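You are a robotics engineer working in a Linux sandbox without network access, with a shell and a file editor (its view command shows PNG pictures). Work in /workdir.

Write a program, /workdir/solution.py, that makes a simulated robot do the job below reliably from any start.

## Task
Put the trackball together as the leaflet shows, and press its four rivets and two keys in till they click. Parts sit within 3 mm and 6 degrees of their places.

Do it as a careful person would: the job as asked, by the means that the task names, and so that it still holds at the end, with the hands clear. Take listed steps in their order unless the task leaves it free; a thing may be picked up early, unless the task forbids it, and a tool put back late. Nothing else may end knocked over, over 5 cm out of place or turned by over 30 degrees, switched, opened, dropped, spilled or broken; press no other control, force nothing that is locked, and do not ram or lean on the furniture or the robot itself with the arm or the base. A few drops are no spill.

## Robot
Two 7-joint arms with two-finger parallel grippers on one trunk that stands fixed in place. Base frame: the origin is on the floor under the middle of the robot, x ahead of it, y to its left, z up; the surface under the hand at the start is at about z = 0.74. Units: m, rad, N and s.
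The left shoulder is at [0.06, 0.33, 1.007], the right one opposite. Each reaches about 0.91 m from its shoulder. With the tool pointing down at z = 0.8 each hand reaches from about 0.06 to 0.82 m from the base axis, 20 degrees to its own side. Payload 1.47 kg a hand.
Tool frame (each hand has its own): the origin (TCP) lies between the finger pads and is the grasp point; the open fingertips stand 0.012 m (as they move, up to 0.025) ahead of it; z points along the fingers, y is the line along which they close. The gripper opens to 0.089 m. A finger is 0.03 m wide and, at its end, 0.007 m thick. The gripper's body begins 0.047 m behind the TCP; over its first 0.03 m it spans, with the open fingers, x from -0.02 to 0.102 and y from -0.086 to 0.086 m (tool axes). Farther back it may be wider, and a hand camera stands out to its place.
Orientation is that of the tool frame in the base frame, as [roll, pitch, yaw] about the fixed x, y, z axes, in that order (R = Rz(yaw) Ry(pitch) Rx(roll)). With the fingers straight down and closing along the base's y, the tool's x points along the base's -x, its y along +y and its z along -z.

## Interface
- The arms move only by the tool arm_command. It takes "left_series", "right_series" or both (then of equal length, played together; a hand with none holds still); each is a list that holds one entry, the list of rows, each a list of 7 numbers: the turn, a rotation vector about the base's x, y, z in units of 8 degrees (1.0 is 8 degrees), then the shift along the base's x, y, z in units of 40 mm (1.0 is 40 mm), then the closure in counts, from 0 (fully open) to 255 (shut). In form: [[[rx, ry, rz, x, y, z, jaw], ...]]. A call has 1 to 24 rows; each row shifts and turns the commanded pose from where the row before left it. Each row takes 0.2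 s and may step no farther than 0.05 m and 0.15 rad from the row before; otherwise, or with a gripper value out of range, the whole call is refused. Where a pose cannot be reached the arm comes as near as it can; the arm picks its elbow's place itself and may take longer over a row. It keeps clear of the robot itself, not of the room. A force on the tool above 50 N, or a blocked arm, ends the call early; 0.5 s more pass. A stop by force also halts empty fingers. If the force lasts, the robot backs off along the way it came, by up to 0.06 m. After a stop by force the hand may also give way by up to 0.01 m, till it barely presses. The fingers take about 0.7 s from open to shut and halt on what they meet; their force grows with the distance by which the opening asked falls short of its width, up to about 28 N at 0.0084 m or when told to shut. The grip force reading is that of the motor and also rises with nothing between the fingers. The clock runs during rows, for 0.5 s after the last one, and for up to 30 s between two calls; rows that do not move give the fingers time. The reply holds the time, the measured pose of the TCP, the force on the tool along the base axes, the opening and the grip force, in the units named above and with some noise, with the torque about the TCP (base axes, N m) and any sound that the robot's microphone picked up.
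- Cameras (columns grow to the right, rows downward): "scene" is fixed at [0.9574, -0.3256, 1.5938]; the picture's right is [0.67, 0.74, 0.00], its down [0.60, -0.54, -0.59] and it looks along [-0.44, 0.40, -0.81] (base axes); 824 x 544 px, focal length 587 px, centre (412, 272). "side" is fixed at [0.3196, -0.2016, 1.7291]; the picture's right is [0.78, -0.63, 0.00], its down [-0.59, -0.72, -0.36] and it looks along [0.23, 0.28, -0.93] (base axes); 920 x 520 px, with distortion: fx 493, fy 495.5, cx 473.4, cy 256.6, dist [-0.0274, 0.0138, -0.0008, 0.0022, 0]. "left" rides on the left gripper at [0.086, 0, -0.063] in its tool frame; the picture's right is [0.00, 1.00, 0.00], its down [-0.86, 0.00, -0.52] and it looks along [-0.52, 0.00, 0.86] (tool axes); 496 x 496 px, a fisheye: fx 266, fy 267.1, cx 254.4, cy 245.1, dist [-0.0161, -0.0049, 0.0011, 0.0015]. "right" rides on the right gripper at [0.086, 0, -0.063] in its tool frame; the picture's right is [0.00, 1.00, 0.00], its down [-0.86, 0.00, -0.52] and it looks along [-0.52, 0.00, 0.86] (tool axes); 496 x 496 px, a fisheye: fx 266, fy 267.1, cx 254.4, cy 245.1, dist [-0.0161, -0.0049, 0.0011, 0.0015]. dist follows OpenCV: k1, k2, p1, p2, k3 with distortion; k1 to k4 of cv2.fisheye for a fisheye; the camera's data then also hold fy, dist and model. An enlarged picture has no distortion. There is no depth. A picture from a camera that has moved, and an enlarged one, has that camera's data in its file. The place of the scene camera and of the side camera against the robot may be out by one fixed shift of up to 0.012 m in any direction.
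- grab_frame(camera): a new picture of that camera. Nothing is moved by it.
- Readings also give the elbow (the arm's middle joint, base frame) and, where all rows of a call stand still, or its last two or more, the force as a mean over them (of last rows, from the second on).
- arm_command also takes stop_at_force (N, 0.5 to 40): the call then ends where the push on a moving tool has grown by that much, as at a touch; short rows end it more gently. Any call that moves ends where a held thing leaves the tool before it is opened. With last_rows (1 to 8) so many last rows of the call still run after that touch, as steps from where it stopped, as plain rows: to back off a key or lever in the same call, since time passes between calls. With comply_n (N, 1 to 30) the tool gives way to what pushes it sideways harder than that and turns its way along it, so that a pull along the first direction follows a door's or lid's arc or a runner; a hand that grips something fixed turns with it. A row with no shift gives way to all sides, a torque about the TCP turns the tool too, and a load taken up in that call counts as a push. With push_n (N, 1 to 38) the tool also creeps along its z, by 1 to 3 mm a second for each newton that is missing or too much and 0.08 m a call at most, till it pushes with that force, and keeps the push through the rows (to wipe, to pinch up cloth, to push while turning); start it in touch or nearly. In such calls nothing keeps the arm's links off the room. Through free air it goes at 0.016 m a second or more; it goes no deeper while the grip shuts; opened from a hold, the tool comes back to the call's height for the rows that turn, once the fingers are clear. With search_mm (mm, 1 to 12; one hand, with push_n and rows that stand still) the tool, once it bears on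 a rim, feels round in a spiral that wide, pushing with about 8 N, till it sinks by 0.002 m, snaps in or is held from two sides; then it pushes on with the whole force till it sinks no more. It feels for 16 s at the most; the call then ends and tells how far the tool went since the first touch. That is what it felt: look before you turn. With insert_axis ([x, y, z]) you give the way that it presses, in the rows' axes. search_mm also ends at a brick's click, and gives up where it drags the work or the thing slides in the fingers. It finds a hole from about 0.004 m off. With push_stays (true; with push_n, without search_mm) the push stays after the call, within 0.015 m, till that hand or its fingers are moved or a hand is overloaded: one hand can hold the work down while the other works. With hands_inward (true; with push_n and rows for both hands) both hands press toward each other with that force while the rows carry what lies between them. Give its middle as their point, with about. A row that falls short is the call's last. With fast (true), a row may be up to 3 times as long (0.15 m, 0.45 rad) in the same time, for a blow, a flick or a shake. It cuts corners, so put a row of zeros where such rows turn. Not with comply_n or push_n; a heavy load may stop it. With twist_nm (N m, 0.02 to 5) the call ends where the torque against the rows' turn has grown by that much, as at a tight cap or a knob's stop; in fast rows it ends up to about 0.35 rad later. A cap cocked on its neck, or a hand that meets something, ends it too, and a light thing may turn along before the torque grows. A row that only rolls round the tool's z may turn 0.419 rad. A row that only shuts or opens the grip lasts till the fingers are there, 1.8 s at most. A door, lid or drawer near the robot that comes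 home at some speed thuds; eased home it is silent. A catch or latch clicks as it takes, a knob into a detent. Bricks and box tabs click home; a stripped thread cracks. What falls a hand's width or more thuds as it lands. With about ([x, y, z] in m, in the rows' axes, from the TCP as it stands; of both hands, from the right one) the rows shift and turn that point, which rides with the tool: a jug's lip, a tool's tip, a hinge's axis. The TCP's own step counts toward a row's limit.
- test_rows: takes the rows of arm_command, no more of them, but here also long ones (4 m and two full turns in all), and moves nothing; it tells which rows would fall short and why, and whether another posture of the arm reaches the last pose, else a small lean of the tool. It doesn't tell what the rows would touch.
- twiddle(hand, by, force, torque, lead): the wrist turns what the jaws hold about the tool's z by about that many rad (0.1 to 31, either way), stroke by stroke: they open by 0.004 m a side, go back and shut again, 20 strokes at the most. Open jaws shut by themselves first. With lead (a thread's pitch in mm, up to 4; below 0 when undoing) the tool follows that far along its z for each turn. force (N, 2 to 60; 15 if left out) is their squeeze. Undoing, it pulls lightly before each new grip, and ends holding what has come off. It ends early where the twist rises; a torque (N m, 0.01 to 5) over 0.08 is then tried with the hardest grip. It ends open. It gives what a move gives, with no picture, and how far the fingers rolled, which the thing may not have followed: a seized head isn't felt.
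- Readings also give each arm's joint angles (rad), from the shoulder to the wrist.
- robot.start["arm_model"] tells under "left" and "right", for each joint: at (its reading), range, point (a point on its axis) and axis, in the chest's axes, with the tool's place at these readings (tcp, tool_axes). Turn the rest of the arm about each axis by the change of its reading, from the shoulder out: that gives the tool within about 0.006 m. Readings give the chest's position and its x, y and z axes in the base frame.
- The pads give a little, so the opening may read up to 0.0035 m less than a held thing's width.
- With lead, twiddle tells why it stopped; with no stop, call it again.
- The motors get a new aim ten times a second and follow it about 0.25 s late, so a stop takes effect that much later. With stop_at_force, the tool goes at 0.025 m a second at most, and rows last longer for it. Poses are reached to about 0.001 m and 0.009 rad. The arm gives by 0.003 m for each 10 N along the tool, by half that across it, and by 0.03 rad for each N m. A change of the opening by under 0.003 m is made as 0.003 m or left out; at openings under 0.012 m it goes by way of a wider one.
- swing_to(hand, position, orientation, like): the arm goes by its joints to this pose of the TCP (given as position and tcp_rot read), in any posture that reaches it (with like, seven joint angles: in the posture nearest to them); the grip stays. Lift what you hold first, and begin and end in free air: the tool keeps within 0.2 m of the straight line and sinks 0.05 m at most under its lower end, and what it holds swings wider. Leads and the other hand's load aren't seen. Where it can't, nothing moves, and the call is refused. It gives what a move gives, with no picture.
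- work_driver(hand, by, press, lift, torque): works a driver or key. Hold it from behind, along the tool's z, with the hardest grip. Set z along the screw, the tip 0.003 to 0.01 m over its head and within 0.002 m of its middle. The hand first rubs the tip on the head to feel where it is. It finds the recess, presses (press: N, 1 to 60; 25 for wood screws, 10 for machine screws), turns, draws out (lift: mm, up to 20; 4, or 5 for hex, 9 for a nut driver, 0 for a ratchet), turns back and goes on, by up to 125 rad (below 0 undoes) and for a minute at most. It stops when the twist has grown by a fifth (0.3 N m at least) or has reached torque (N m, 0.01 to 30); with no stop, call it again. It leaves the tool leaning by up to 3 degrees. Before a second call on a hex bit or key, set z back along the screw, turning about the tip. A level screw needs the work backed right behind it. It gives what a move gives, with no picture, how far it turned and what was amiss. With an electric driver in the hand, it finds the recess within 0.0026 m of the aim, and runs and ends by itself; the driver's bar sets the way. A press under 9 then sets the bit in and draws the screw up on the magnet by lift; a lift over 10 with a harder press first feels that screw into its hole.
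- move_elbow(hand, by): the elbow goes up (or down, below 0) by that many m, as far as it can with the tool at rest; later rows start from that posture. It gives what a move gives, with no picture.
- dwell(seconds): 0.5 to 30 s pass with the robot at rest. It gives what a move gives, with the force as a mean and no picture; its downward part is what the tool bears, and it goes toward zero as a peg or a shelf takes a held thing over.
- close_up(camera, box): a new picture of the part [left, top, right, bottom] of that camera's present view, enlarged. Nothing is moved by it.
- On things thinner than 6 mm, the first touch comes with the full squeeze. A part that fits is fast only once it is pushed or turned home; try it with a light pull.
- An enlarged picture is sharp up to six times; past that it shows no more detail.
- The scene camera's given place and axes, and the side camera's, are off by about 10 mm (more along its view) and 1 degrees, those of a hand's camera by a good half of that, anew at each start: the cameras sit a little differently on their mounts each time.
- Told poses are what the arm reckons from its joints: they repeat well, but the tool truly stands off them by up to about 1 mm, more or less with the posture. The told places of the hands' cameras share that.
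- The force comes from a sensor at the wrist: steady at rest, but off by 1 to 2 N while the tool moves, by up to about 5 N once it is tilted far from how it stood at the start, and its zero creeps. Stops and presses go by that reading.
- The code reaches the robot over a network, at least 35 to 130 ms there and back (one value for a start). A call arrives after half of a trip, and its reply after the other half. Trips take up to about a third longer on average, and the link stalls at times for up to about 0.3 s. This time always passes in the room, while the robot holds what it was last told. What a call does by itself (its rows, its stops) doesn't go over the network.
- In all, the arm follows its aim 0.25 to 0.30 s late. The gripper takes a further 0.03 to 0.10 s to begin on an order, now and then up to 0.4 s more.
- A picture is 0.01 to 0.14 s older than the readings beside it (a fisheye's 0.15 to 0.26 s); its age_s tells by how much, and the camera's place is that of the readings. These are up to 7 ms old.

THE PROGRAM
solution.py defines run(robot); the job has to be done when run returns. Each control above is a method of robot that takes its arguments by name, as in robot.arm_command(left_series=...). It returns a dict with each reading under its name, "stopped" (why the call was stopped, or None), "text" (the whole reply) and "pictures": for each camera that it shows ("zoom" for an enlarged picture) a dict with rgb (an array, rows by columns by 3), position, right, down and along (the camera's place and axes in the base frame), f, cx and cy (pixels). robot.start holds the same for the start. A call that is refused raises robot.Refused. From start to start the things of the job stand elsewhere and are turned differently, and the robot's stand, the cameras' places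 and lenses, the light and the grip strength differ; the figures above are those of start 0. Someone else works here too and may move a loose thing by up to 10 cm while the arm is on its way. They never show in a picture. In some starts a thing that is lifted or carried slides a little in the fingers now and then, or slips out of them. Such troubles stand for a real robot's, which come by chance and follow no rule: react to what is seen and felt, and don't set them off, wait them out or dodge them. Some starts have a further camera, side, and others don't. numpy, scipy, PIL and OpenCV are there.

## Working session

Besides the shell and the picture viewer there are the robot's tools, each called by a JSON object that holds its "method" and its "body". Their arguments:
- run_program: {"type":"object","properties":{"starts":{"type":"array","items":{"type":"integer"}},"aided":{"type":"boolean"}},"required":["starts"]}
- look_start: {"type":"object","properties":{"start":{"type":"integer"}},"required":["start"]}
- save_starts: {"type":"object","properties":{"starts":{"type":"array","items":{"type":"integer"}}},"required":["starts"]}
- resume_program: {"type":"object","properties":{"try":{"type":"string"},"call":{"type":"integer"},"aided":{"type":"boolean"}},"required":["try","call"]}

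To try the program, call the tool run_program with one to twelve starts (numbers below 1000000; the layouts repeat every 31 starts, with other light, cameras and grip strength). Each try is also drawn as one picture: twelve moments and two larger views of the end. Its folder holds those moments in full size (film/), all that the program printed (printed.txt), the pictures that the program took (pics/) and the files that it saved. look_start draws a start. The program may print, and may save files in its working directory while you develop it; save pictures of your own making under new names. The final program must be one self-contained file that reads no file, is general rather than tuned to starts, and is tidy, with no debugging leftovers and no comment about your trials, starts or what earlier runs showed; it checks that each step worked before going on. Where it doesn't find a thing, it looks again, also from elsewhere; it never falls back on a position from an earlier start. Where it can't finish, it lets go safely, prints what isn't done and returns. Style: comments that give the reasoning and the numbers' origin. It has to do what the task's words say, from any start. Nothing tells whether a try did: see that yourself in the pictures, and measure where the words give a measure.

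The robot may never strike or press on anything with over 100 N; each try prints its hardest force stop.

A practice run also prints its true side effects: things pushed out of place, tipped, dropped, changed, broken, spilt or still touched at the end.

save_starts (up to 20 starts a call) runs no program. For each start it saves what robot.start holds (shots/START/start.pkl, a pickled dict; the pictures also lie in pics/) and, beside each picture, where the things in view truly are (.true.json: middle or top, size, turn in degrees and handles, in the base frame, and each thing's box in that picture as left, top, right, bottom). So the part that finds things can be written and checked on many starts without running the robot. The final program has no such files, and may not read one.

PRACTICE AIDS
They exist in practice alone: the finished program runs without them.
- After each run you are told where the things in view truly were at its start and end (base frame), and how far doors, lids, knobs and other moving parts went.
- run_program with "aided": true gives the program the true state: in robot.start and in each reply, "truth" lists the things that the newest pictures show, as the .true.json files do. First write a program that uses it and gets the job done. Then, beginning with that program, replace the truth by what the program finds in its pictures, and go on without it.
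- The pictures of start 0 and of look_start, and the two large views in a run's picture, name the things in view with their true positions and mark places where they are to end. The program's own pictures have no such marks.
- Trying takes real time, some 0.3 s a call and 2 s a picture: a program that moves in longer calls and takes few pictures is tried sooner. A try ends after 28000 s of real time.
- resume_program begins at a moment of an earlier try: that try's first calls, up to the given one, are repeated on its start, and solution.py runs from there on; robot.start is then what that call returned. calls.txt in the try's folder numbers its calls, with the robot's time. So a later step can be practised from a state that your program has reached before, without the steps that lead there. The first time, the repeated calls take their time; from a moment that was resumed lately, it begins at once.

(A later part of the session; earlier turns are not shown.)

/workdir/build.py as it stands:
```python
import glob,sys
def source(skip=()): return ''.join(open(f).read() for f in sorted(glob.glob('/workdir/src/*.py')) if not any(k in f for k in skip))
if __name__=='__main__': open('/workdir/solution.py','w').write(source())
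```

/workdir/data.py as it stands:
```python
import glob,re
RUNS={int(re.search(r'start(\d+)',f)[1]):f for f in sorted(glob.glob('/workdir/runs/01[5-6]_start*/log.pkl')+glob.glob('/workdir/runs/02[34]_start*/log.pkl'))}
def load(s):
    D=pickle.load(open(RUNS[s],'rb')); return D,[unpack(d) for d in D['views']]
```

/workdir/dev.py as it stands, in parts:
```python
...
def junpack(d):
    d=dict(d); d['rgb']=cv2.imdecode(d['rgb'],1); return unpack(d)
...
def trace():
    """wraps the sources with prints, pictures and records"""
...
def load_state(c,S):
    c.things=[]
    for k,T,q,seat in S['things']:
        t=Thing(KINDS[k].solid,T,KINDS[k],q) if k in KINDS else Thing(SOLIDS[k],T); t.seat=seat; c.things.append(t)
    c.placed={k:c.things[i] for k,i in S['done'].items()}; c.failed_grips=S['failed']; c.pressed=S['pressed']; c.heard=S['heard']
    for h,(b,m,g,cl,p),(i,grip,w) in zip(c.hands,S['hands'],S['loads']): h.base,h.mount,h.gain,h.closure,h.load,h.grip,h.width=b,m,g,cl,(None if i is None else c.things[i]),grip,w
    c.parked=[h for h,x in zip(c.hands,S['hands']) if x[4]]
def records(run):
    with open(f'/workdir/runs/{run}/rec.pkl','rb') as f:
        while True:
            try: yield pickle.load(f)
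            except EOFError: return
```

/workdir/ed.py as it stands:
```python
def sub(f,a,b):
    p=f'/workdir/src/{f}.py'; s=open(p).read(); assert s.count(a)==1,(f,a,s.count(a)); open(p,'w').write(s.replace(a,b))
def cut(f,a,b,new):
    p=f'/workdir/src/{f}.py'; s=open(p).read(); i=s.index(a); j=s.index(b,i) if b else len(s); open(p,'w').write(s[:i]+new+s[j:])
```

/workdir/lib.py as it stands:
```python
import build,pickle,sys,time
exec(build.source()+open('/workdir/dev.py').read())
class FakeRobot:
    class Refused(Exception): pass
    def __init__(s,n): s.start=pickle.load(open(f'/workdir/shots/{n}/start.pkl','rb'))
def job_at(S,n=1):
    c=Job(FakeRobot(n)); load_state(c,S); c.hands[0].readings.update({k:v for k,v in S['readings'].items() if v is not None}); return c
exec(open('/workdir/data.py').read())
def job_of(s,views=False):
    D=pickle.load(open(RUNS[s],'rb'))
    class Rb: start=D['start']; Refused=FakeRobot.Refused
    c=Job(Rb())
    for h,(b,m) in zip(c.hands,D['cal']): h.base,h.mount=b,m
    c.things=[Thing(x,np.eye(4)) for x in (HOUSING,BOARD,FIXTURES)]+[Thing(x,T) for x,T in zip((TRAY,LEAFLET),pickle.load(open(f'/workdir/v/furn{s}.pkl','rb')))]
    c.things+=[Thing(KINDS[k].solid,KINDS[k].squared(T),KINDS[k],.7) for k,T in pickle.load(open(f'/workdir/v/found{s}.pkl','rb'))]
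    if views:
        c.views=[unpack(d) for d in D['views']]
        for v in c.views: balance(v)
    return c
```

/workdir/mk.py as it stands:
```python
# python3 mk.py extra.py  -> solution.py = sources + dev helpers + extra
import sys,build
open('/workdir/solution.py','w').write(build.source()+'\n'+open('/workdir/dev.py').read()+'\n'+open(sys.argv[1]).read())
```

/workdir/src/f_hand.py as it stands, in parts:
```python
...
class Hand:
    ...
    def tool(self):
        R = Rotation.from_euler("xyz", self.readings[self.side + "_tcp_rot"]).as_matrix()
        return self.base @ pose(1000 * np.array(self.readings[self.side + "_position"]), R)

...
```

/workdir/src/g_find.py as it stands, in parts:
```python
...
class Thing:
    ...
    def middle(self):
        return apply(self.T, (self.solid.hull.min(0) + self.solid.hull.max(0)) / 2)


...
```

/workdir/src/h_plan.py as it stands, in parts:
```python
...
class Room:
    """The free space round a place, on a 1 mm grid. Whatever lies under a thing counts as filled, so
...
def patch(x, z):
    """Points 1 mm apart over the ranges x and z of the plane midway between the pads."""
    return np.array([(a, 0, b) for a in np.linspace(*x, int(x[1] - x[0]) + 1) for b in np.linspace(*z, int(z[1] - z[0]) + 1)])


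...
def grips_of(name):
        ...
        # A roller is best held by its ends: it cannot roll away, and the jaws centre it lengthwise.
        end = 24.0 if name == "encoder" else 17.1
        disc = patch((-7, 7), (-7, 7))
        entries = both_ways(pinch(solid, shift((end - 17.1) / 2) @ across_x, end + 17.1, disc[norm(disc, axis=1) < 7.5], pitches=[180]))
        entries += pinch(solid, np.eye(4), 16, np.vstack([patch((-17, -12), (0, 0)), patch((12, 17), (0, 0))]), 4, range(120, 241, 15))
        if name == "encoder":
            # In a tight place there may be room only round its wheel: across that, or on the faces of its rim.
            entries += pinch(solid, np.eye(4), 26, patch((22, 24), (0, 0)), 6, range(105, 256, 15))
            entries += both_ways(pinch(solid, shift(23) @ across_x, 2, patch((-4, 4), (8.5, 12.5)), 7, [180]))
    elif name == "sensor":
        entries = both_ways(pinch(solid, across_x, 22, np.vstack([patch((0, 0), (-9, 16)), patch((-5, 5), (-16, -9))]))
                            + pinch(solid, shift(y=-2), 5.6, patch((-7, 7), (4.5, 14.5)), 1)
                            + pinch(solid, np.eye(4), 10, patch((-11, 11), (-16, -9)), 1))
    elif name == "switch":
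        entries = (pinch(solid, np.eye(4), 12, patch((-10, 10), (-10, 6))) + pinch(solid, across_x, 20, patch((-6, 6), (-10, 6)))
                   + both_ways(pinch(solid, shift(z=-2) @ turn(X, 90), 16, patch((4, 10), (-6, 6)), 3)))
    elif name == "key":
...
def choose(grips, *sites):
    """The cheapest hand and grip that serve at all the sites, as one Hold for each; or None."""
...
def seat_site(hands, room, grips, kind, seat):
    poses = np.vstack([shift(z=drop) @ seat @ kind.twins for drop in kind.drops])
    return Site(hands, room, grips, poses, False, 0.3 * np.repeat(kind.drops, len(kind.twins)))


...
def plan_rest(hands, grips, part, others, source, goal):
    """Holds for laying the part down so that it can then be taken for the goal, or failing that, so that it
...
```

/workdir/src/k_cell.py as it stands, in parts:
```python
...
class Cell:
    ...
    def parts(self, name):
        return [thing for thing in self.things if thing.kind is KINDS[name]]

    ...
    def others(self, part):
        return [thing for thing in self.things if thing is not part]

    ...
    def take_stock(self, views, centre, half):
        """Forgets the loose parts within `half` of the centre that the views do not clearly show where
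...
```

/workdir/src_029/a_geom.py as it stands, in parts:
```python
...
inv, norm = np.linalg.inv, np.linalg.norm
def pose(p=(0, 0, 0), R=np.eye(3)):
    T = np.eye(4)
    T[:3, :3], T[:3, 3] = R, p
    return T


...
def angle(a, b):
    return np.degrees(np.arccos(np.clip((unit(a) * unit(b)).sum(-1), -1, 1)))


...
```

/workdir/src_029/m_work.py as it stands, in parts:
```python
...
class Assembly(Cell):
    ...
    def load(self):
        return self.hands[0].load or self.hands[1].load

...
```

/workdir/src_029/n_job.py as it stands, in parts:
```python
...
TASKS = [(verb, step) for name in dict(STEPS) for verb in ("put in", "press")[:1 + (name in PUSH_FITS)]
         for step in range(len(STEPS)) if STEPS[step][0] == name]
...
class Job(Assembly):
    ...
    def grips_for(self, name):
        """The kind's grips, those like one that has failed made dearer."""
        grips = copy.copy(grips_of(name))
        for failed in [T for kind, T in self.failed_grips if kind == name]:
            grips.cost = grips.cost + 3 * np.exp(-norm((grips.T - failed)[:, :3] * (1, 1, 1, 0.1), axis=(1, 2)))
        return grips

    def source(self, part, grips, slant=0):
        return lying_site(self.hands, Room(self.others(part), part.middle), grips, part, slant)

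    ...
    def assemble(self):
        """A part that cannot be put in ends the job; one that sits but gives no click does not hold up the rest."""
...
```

```bash
cd /workdir && sed -n 120,200p dev.py; cat > t41.py <<'E'
from lib import *
for k,r in enumerate(records('029_start46')):
    if r['tag']=='stock':
        print(k,r['call'],[x for x in r if x!='state'],len(r['views']),r.get('centre'),r.get('half'))
E
python3 t41.py; grep -n -i "stock\|Step " runs/029_start46/log.txt | cut -c1-250 | head -30
```

```text
    wrap('feel_in',felt,lambda c,h,home,*a:(FEEL.append(home),DAB.clear(),(h.load.kind.name,h.grip.copy()))[2])
    wrap('lay_down',lambda c,r,pre,hold: log('  laid down',r1(hold.pose[:3,3]),'lean',round(angle(hold.tool[:3,2],-Z)),r or ''))
    def stocked(c,r,pre,views,centre,half):
        log('  stock',len(views),'gone',[t.kind.name for t in pre[0] if t not in c.things],'new',' '.join(f"{t.kind.name[:3]}{t.middle.round().astype(int).tolist()}{t.quality:.2f}/{angle(t.T[:3,2],Z):.0f}".replace(' ','') for t in c.things if t not in pre[0]))
        record('stock',c,views=[jpack(v) for v in views],pre=pre[1],centre=centre,half=half)
    wrap('take_stock',stocked,lambda c,*a:(list(c.things),state_of(c)))
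CALLS=[0]
SOLIDS=[HOUSING,BOARD,FIXTURES,TRAY,LEAFLET]
def load_state(c,S):
    c.things=[]
    for k,T,q,seat in S['things']:
        t=Thing(KINDS[k].solid,T,KINDS[k],q) if k in KINDS else Thing(SOLIDS[k],T); t.seat=seat; c.things.append(t)
    c.placed={k:c.things[i] for k,i in S['done'].items()}; c.failed_grips=S['failed']; c.pressed=S['pressed']; c.heard=S['heard']
    for h,(b,m,g,cl,p),(i,grip,w) in zip(c.hands,S['hands'],S['loads']): h.base,h.mount,h.gain,h.closure,h.load,h.grip,h.width=b,m,g,cl,(None if i is None else c.things[i]),grip,w
    c.parked=[h for h,x in zip(c.hands,S['hands']) if x[4]]
def records(run):
    with open(f'/workdir/runs/{run}/rec.pkl','rb') as f:
        while True:
            try: yield pickle.load(f)
            except EOFError: return
0 72 ['tag', 'call', 'views', 'pre', 'centre', 'half'] 8 [-15.   0.   5.] (260, 500)
25 239 ['tag', 'call', 'views', 'pre', 'centre', 'half'] 4 [-121.22  160.54    5.  ] (130, 130)
67 518 ['tag', 'call', 'views', 'pre', 'centre', 'half'] 4 [ 61.48 -72.83   5.  ] (130, 130)
68 584 ['tag', 'call', 'views', 'pre', 'centre', 'half'] 8 [-15.   0.   5.] (260, 500)
77 644 ['tag', 'call', 'views', 'pre', 'centre', 'half'] 4 [0. 0. 5.] (130, 130)
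82 696 ['tag', 'call', 'views', 'pre', 'centre', 'half'] 4 [61.11 70.26  5.  ] (130, 130)
83 761 ['tag', 'call', 'views', 'pre', 'centre', 'half'] 8 [-15.   0.   5.] (260, 500)
86 780 ['tag', 'call', 'views', 'pre', 'centre', 'half'] 4 [  42.73 -132.9     5.  ] (130, 130)
1:  stock 8 gone [] new bal[4,186,28]0.71/0 cov[63,-227,17]0.88/0 swi[121,-6,10]0.73/0 swi[-189,217,0]0.70/1 enc[-132,207,10]0.66/173 enc[-135,134,11]0.66/7 sen[-121,1,16]0.79/0 sen[30,337,1]0.61/90 riv[-64,-306,7]0.83/90 riv[-42,-349,-4]0.80/72 riv[
35:Step 5, put in the sensor: the left arm did not get there (stopped (left hand): the held thing left the tool; the commanded pose is now the measured one).
36:  stock 4 gone [] new sen[-86,243,7]0.62/74
91:Step 12, put in the rivet: the rivet is not rightly in the fingers.
92:  stock 4 gone [] new 
93:  stock 8 gone [] new 
104:Step 13, put in the rivet: no rivet is to be seen.
105:  stock 4 gone [] new riv[-69,-1,64]0.68/90
111:Step 13, put in the rivet: the rivet is not rightly in the fingers.
112:  stock 4 gone [] new 
113:  stock 8 gone [] new riv[43,-133,7]0.64/89
116:Step 13, put in the rivet: the rivet is not where it was.
117:  stock 4 gone [] new riv[42,-133,7]0.62/89
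```

```bash
cd /workdir && cat > t41.py <<'E'
from lib import *
def restock(run,ks):
    for k,r in enumerate(records(run)):
        if r['tag']=='stock' and k in ks:
            c=job_at(r['pre']); V=[junpack(v) for v in r['views']]; pre=list(c.things); t0=time.process_time()
            c.take_stock(V,r['centre'],r['half'])
            print(run,k,len(V),'gone',[t.kind.name for t in pre if t not in c.things],'new',[(t.kind.name,t.middle.round().tolist(),round(t.quality,2)) for t in c.things if t not in pre],round(time.process_time()-t0),flush=True)
restock('029_start46',(67,68,77,82,83))
for s in (47,49,53,54):
    restock(f'029_start{s}',range(1,999))
E
python3 t41.py; for s in 47 49 53 54; do grep -n -i "stock\|Step " runs/029_start$s/log.txt | cut -c1-200 | tail -n +2; done; cat v/sim_a.txt
```

```text
029_start46 67 4 gone [] new [('rivet', [-72.0, -4.0, 56.0], np.float64(0.6))] 6
029_start46 68 8 gone [] new [('rivet', [-69.0, -0.0, 64.0], np.float64(0.79))] 18
029_start46 77 4 gone [] new [('rivet', [-69.0, -1.0, 64.0], np.float64(0.75))] 6
029_start46 82 4 gone [] new [] 9
029_start46 83 8 gone [] new [('rivet', [43.0, -133.0, 7.0], np.float64(0.77))] 2
029_start47 3 4 gone [] new [('encoder', [39.0, 48.0, 18.0], np.float64(0.73))] 5
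029_start47 10 4 gone [] new [('encoder', [39.0, 48.0, 18.0], np.float64(0.77))] 6
029_start47 12 4 gone [] new [('encoder', [39.0, 48.0, 18.0], np.float64(0.76))] 5
029_start47 14 4 gone [] new [('encoder', [39.0, 48.0, 19.0], np.float64(0.76))] 6
029_start47 17 4 gone [] new [('encoder', [27.0, 63.0, 26.0], np.float64(0.77))] 5
029_start47 55 4 gone ['cover'] new [('cover', [14.0, -217.0, 17.0], np.float64(0.84))] 1
029_start49 8 4 gone [] new [('encoder', [153.0, 281.0, 10.0], np.float64(0.57))] 3
029_start49 18 4 gone [] new [('idler', [15.0, 148.0, 8.0], np.float64(0.66))] 2
029_start49 26 4 gone [] new [] 0
029_start49 36 4 gone [] new [('sensor', [-90.0, 247.0, 7.0], np.float64(0.73))] 2
029_start49 49 4 gone [] new [('switch', [-7.0, 175.0, 10.0], np.float64(0.73))] 1
029_start49 79 4 gone [] new [('rivet', [4.0, -209.0, 7.0], np.float64(0.68))] 2
029_start49 105 4 gone [] new [('key', [-156.0, -131.0, 10.0], np.float64(0.68))] 1
029_start53 8 4 gone [] new [('encoder', [112.0, 24.0, 10.0], np.float64(0.59))] 3
029_start53 51 4 gone [] new [('rivet', [-131.0, -270.0, 12.0], np.float64(0.76))] 1
029_start53 79 4 gone [] new [('rivet', [-142.0, -94.0, 6.0], np.float64(0.72))] 0
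029_start53 80 8 gone [] new [('rivet', [-142.0, -94.0, 6.0], np.float64(0.76))] 1
029_start54 47 4 gone ['rivet', 'rivet', 'rivet'] new [('cover', [29.0, -205.0, 16.0], np.float64(0.86)), ('rivet', [-127.0, -249.0, 7.0], np.float64(0.74)), ('rivet', [48.0, -100.0, 7.0], np.float64(0.71)), ('rivet', [-79.0, -296.0, 7.0], np.float64(0.69))] 3
5:Step 1, put in the encoder: the left arm did not get there (stopped (left hand): the held thing left the tool; the commanded pose is now the measured one).
6:  stock 4 gone [] new enc[39,48,18]0.73/8
15:Step 2, put in the encoder: the encoder cannot be gripped where it seems to lie.
16:  stock 4 gone [] new enc[39,48,18]0.77/7
18:Step 2, put in the encoder: the encoder cannot be gripped where it seems to lie.
19:  stock 4 gone [] new enc[39,48,18]0.76/7
21:Step 2, put in the encoder: the encoder cannot be gripped where it seems to lie.
22:  stock 4 gone [] new enc[39,48,19]0.76/7
25:Step 2, put in the encoder: the encoder is not rightly in the fingers.
28:  stock 4 gone [] new enc[27,63,26]0.77/161
74:Step 9, put in the cover: the hand met something on its way down.
75:  stock 4 gone ['cover', 'rivet'] new cov[14,-217,17]0.84/0 riv[72,-104,7]0.53/90
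10:Step 2, put in the encoder: the encoder is not rightly in the fingers.
13:  stock 4 gone [] new enc[153,281,10]0.56/90
28:Step 3, put in the idler: the idler is not rightly in the fingers.
29:  stock 4 gone [] new idl[15,148,8]0.66/1
43:Step 4, put in the sensor: the right arm did not get there (it fell short).
44:  stock 4 gone [] new 
60:Step 5, put in the sensor: the hand met something on its way down.
61:  stock 4 gone [] new sen[-90,247,7]0.74/74
77:Step 7, put in the switch: the left arm did not get there (stopped (left hand): the held thing left the tool; the commanded pose is now the measured one).
78:  stock 4 gone [] new swi[-7,175,10]0.70/90
115:Step 12, put in the rivet: the rivet is not where it was.
116:  stock 4 gone [] new riv[4,-209,7]0.61/89
158:Step 15, put in the key: the left arm did not get there (stopped (left hand): the held thing left the tool; the commanded pose is now the measured one).
159:  stock 4 gone [] new key[-156,-131,10]0.66/0
12:Step 2, put in the encoder: the encoder is not rightly in the fingers.
14:  stock 4 gone [] new enc[112,24,10]0.60/7
67:Step 10, put in the rivet: the rivet is not rightly in the fingers.
68:  stock 4 gone ['rivet'] new riv[-131,-270,12]0.76/179 riv[-122,-301,7]0.65/90
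105:Step 13, put in the rivet: the rivet is not where it was.
106:  stock 4 gone [] new 
107:  stock 8 gone [] new riv[-142,-94,6]0.65/72
62:Step 9, put in the cover: the cover is not rightly in the fingers.
63:  stock 4 gone ['rivet', 'rivet', 'rivet'] new cov[29,-205,16]0.86/0 riv[48,-100,7]0.65/90 riv[-127,-249,7]0.63/89 riv[-79,-296,7]0.60/90
14 OK 21 213s enc:l26/16>REST swi:l20/14>REST swi:r20/59>REST riv:r14/11>60(6) riv:r14/41>REST riv:l14/63>10(4) riv:r14/50>REST riv:r14/33>40(8) riv:r14/10>REST riv:l14/63>10(4) 
```

```bash
cd /workdir && cat > t42.py <<'E'
from lib import *
R=list(records('029_start47'))
for k in (11,13,15):
    r=R[k]; print(k,r['tag'])
    c=job_at(r['state']); part=[p for p in c.parts('encoder') if p.seat is None]; part=min(part,key=lambda p:norm(p.middle)); print(part.middle,part.T[:3,:3].round(2))
    g=c.grips_for('encoder'); t0=time.process_time()
    src=c.source(part,g); h=choose(g,src)
    print(len(g.T),(g.width==2).sum(),h and (h[0].width,h[0].cost,h[0].hand.side,angle(h[0].tool[:3,2],-Z)))
    if h:
        seat=c.seat(1); goal=seat_site(c.hands,Room(c.others(part),seat[:3,3]),g,part.kind,seat)
        print('direct',choose(g,src,goal)); hs=plan_rest(c.hands,g,part,c.others(part),src,goal); print('rest',hs and (hs[0].width,hs[1].pose[:3,3]),time.process_time()-t0)
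E
python3 t42.py; cat v/sim_a.txt
```

```text
11 step
[39.   48.25 18.02] [[ 0.64  0.77 -0.08]
 [-0.76  0.64  0.1 ]
 [ 0.13  0.    0.99]]
902 0 None
13 step
[38.97 48.25 18.13] [[ 0.63  0.77 -0.08]
 [-0.76  0.64  0.1 ]
 [ 0.12  0.    0.99]]
902 0 None
15 step
[38.92 48.28 18.51] [[ 0.64  0.77 -0.08]
 [-0.76  0.64  0.09]
 [ 0.12  0.    0.99]]
902 0 None
14 OK 21 213s enc:l26/16>REST swi:l20/14>REST swi:r20/59>REST riv:r14/11>60(6) riv:r14/41>REST riv:l14/63>10(4) riv:r14/50>REST riv:r14/33>40(8) riv:r14/10>REST riv:l14/63>10(4) 
```

```bash
cd /workdir && python3 - <<'E'
from ed import *
sub('h_plan','patch((-4, 4), (8.5, 12.5)), 7','patch((-4, 4), (9, 13)), 7')
E
python3 t42.py; cat v/sim_a.txt
```

```text
11 step
[39.   48.25 18.02] [[ 0.64  0.77 -0.08]
 [-0.76  0.64  0.1 ]
 [ 0.13  0.    0.99]]
928 26 (np.float64(2.0), np.float64(6.215591686578108), 'left', np.float64(7.208270176555932))
direct [<lib.Hold object at 0x7f8a270f9590>, <lib.Hold object at 0x7f8a270f96d0>]
rest (np.float64(2.0), array([-149.26,   49.26,   10.18])) 4.599105428
13 step
[38.97 48.25 18.13] [[ 0.63  0.77 -0.08]
 [-0.76  0.64  0.1 ]
 [ 0.12  0.    0.99]]
928 26 (np.float64(2.0), np.float64(6.208148765661008), 'left', np.float64(7.131500066753968))
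direct [<lib.Hold object at 0x7f8a4151ea50>, <lib.Hold object at 0x7f8a4151f150>]
rest (np.float64(2.0), array([-149.26,   49.26,   10.18])) 4.621587319
15 step
[38.92 48.28 18.51] [[ 0.64  0.77 -0.08]
 [-0.76  0.64  0.09]
 [ 0.12  0.    0.99]]
928 26 (np.float64(2.0), np.float64(6.210167094751164), 'left', np.float64(7.058731293820197))
direct [<lib.Hold object at 0x7f8a41747a10>, <lib.Hold object at 0x7f8a41747410>]
rest (np.float64(2.0), array([-149.26,   49.26,   10.18])) 4.684894319
14 OK 21 213s enc:l26/16>REST swi:l20/14>REST swi:r20/59>REST riv:r14/11>60(6) riv:r14/41>REST riv:l14/63>10(4) riv:r14/50>REST riv:r14/33>40(8) riv:r14/10>REST riv:l14/63>10(4) 
```

```bash
cd /workdir && cat runs/029_start*/log.txt | grep "took" | awk '{for(i=1;i<=NF;i++) if($i=="gap") print $2,$(i-1),$(i+1)}' | sort | python3 -c "
import sys,collections
d=collections.defaultdict(list)
for l in sys.stdin:
    k,w,g=l.split(); d[k,float(w)].append(float(g))
for k in sorted(d): print(k,len(d[k]),min(d[k]),sorted(d[k])[len(d[k])//2],max(d[k]))
"; cat r5.py; python3 - <<'E'
from lib import *
R=list(records('029_start47'))
for k in range(3,16): print(k,R[k]['tag'],R[k]['call'])
E
```

```text
('ball', 57.0) 11 56.7 56.8 56.9
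('cover', 29.8) 13 0.0 28.8 34.0
('encoder', 26.0) 2 25.6 25.7 25.7
('encoder', 41.1) 29 11.5 40.8 41.3
('idler', 16.0) 1 16.0 16.0 16.0
('idler', 34.2) 13 0.0 34.0 34.1
('key', 28.0) 22 27.9 27.9 28.1
('key', 36.0) 3 35.9 36.0 36.1
('rivet', 5.9) 5 5.6 5.9 6.1
('rivet', 14.0) 78 0.0 13.6 18.9
('rivet', 23.0) 5 22.7 23.1 28.1
('sensor', 5.6) 3 5.6 6.1 6.1
('sensor', 10.0) 3 9.9 10.1 10.5
('sensor', 22.0) 25 21.9 22.0 88.7
('switch', 12.0) 25 11.9 12.0 15.9
('switch', 20.0) 15 19.9 24.0 88.8
def run(robot):
    c=Job(robot); H={h.side:h for h in c.hands}
    D=pickle.load(open('/workdir/v/swings32.pkl','rb'))+pickle.load(open('/workdir/v/swings41.pkl','rb'))
    log=open('log.txt','w'); seen=set(); LOG=[]
    def P(*a): print(*a,file=log,flush=True)
    c.survey()
    def go(h,q,depth=0):
        goal=h.arm.forward(q[None])[0][0]; q0=h.joints
        try:
            r=h.call("swing_to", hand=h.side, position=(goal[:3, 3] / 1000).tolist(), like=q.tolist(), orientation=Rotation.from_matrix(goal[:3, :3]).as_euler("xyz").tolist())
            LOG.append((h.side,q0,q,True,h.joints)); return 'ok' if not r['stopped'] else 'STOP'+r['stopped'][:60]
        except Refusal as e:
            LOG.append((h.side,q0,q,False,None))
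            if depth==3: return 'X'
            a=go(h,(q0+q)/2,depth+1)
            return '('+a+' '+(go(h,q,depth+1) if 'X' not in a else '-')+')'
    for side in ('left','right'):
        h=H[side]; best=None
        for part in c.parts('switch')+c.parts('key')+c.parts('rivet'):
            g=grips_of(part.kind.name); holds=choose(g,lying_site([h],Room(c.others(part),part.middle),g,part))
            if holds and (best is None or holds[0].cost<best[1].cost): best=(part,holds[0])
        c.pick(*best); P('holding',best[0].kind.name)
        for d in D:
            key=tuple((d['q1']*1.5).round())+tuple((d['q0']*1.5).round())
            if d['side']!=side or not d['n'] or key in seen: continue
            seen.add(key)
            if not c.clear_way(h,h.joints,d['q0']) or not c.clear_way(h,d['q0'],d['q1']): P('skip'); continue
            a=go(h,d['q0'])
            P(d['n'],d['s'],d['name'],side,d['q0'].round(1),d['q1'].round(1),a,'|',go(h,d['q1']),round(h.gap,1))
            pickle.dump(LOG,open('swings.pkl','wb'))
        go(h,best[1].posture); c.lay_down(best[1])
3 stock 98
4 step 98
5 take 109
6 grip 116
7 feel 119
8 audit 131
9 step 131
10 stock 144
11 step 144
12 stock 156
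13 step 156
14 stock 168
15 step 168
```

{"method": "save_starts", "body": {"starts": [47]}}

```text
shots/47: start.pkl, pics/000_scene.true.json, pics/000_right.true.json, pics/000_left.true.json, pics/000_side.true.json
```

```bash
cd /workdir && cat > r6.py <<'E'
def take_over(robot,run,k):
    S=list(records(run))[k]['state']; now=dict(robot.start)
    class Rb:
        start=pickle.load(open(f"/workdir/shots/{run.split('start')[1]}/start.pkl",'rb')); Refused=robot.Refused
        def __getattr__(s,k): return getattr(robot,k)
    c=Job(Rb()); load_state(c,S); c.hands[0].readings.update({k:v for k,v in now.items() if k!='pictures'}); c.parked=[]
    return c
def run(robot):
    trace(); c=take_over(robot,'029_start47',11)
    del TASKS[2:]
    c.assemble()
E
python3 mk.py r6.py; sed -n 140,148p runs/029_start47/calls.txt | cut -c1-150; cat v/sim_a.txt
```

```text
140 219.1 s close_up
141 221.6 s swing_to
142 223.0 s dwell
143 223.1 s close_up
144 233.2 s swing_to
145 234.6 s dwell
146 234.7 s close_up
147 237.1 s swing_to
148 238.5 s dwell
14 OK 21 213s enc:l26/16>REST swi:l20/14>REST swi:r20/59>REST riv:r14/11>60(6) riv:r14/41>REST riv:l14/63>10(4) riv:r14/50>REST riv:r14/33>40(8) riv:r14/10>REST riv:l14/63>10(4) 
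```

{"method": "resume_program", "body": {"try": "029_start47", "call": 143}}

```text
start 47: the program ran to its end; ended at 343 s after 66 calls; force stops 0; side effects: none; picture: runs/033_start47/film.png
truly, at the start (base frame, m): encoder roller middle [0.451, 0.322, 0.76], turned -94.0 degrees; encoder roller middle [0.618, 0.187, 0.76], turned 73.0 degrees; idler roller middle [0.416, 0.301, 0.758], turned -101.0 degrees; optical sensor middle [0.51, 0.232, 0.766], turned -29.0 degrees; optical sensor middle [0.544, 0.312, 0.766], turned -124.0 degrees; click switch middle [0.673, 0.29, 0.76], turned 139.0 degrees; click switch middle [0.407, 0.222, 0.76], turned 41.0 degrees; yellow ball middle [0.367, 0.002, 0.769], turned -89.0 degrees; trackball cover middle [0.616, -0.183, 0.766], turned 80.0 degrees; push rivet middle [0.479, -0.267, 0.757], turned 37.0 degrees; push rivet middle [0.643, -0.064, 0.757], turned 15.0 degrees; push rivet middle [0.566, -0.072, 0.757], turned -13.0 degrees; push rivet middle [0.499, -0.317, 0.746], turned 37.0 degrees; click key middle [0.445, -0.12, 0.76], turned 16.0 degrees; click key middle [0.455, -0.193, 0.76], turned -90.0 degrees; duster middle [0.698, 0.485, 0.763], its own corners [[0.686, 0.573, 0.765], [0.68, 0.487, 0.745], [0.659, 0.429, 0.75], [0.778, 0.487, 0.746]], 19% lying open
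truly, at the end (base frame, m): encoder roller middle [0.575, 0.065, 0.774], turned -180.0 degrees; encoder roller middle [0.608, 0.033, 0.774], turned -90.0 degrees; idler roller middle [0.416, 0.301, 0.758], turned -101.0 degrees; optical sensor middle [0.51, 0.232, 0.766], turned -29.0 degrees; optical sensor middle [0.544, 0.312, 0.766], turned -124.0 degrees; click switch middle [0.673, 0.29, 0.76], turned 139.0 degrees; click switch middle [0.407, 0.222, 0.76], turned 41.0 degrees; yellow ball middle [0.367, 0.002, 0.769], turned -89.0 degrees; trackball cover middle [0.616, -0.183, 0.766], turned 80.0 degrees; push rivet middle [0.479, -0.267, 0.757], turned 37.0 degrees; push rivet middle [0.643, -0.064, 0.757], turned 15.0 degrees; push rivet middle [0.566, -0.072, 0.757], turned -13.0 degrees; push rivet middle [0.499, -0.317, 0.746], turned 37.0 degrees; click key middle [0.445, -0.12, 0.76], turned 16.0 degrees; click key middle [0.455, -0.193, 0.76], turned -90.0 degrees; trackball housing middle [0.57, 0.04, 0.777], turned -90.0 degrees
```

```bash
cd /workdir && cat runs/033_start47/log.txt | cut -c1-220; cat v/sim_a.txt; ls runs | tail -3
```

```text
== 1 encoder 0 t 223 call 0 cpu 2 MB 119
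  took encoder [39.0, 48.3, 18.0] left 2.0 gap 2.0 lean 7 cost 6.2 match 0.87 of 0.77 off [-0.1, -0.5, -0.0] pic 0 
  laid down [-149.3, 49.3, 10.2] lean 7 
  audit 0:0.83/0.7,-0.1,0 base [0.1, 0.0, 0.0] pic 1
== 1 encoder 1 t 272 call 27 cpu 10 MB 201
  took encoder [-146.8, 46.8, 10.6] left 41.1 gap 40.8 lean 7 cost 1.8 match 0.78 of 0.77 off [0.2, -0.6, -0.0] pic 2 
  held [-0.1, 0.0, 0.1, 0.1, -0.0, 0.0] 0.91 pic 3
  register [-0.1, -0.0, 0.1, 0.0]
  feel True 2 drop 0.0 lean 15 | -0.3,-0.3,1.1~ -0.2,-0.6,0.3~
  audit 0:0.82/0.7,-0.2,0 1:0.84/0.6,0.2,0 base [0.2, -0.1, 0.0] pic 4
  audit 0:0.82/0.7,-0.1,0 1:0.84/0.6,0.2,0 base [0.2, 0.1, 0.0] pic 5
14 OK 21 213s enc:l26/16>REST swi:l20/14>REST swi:r20/59>REST riv:r14/11>60(6) riv:r14/41>REST riv:l14/63>10(4) riv:r14/50>REST riv:r14/33>40(8) riv:r14/10>REST riv:l14/63>10(4) 
18 OK 21 175s sen:l22/31>REST sen:l10/19>REST sen:l6/59>REST riv:r14/51>20(5) riv:l14/59>30(5) riv:r6/30>REST riv:r14/10>REST riv:l14/13>60(8) riv:r14/9>REST riv:l14/63>10(5) 
Counter({'swing': 232, ('empty', 1): 183, ('load', 1): 40, ('load', 3): 2, ('empty', 3): 1})
carry top [151. 156. 165. 234. 249.] out [-142. -155. -202. -360. -585.]
ball 
cover 
switch [2.  2.  2.  2.2 2.3]
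encoder [2.4 2.4 2.5 2.9 3.6]
sensor [2.  2.  2.2 2.5 3. ]
rivet [3.5 5.4 5.9 7.9 7.9]
idler 
key [4.  4.  4.  4.2 4.3]
029_start54
031_start45
033_start47
```

```bash
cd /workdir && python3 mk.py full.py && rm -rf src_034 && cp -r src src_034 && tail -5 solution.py
```

```text
        while True:
            try: yield pickle.load(f)
            except EOFError: return

trace()
```

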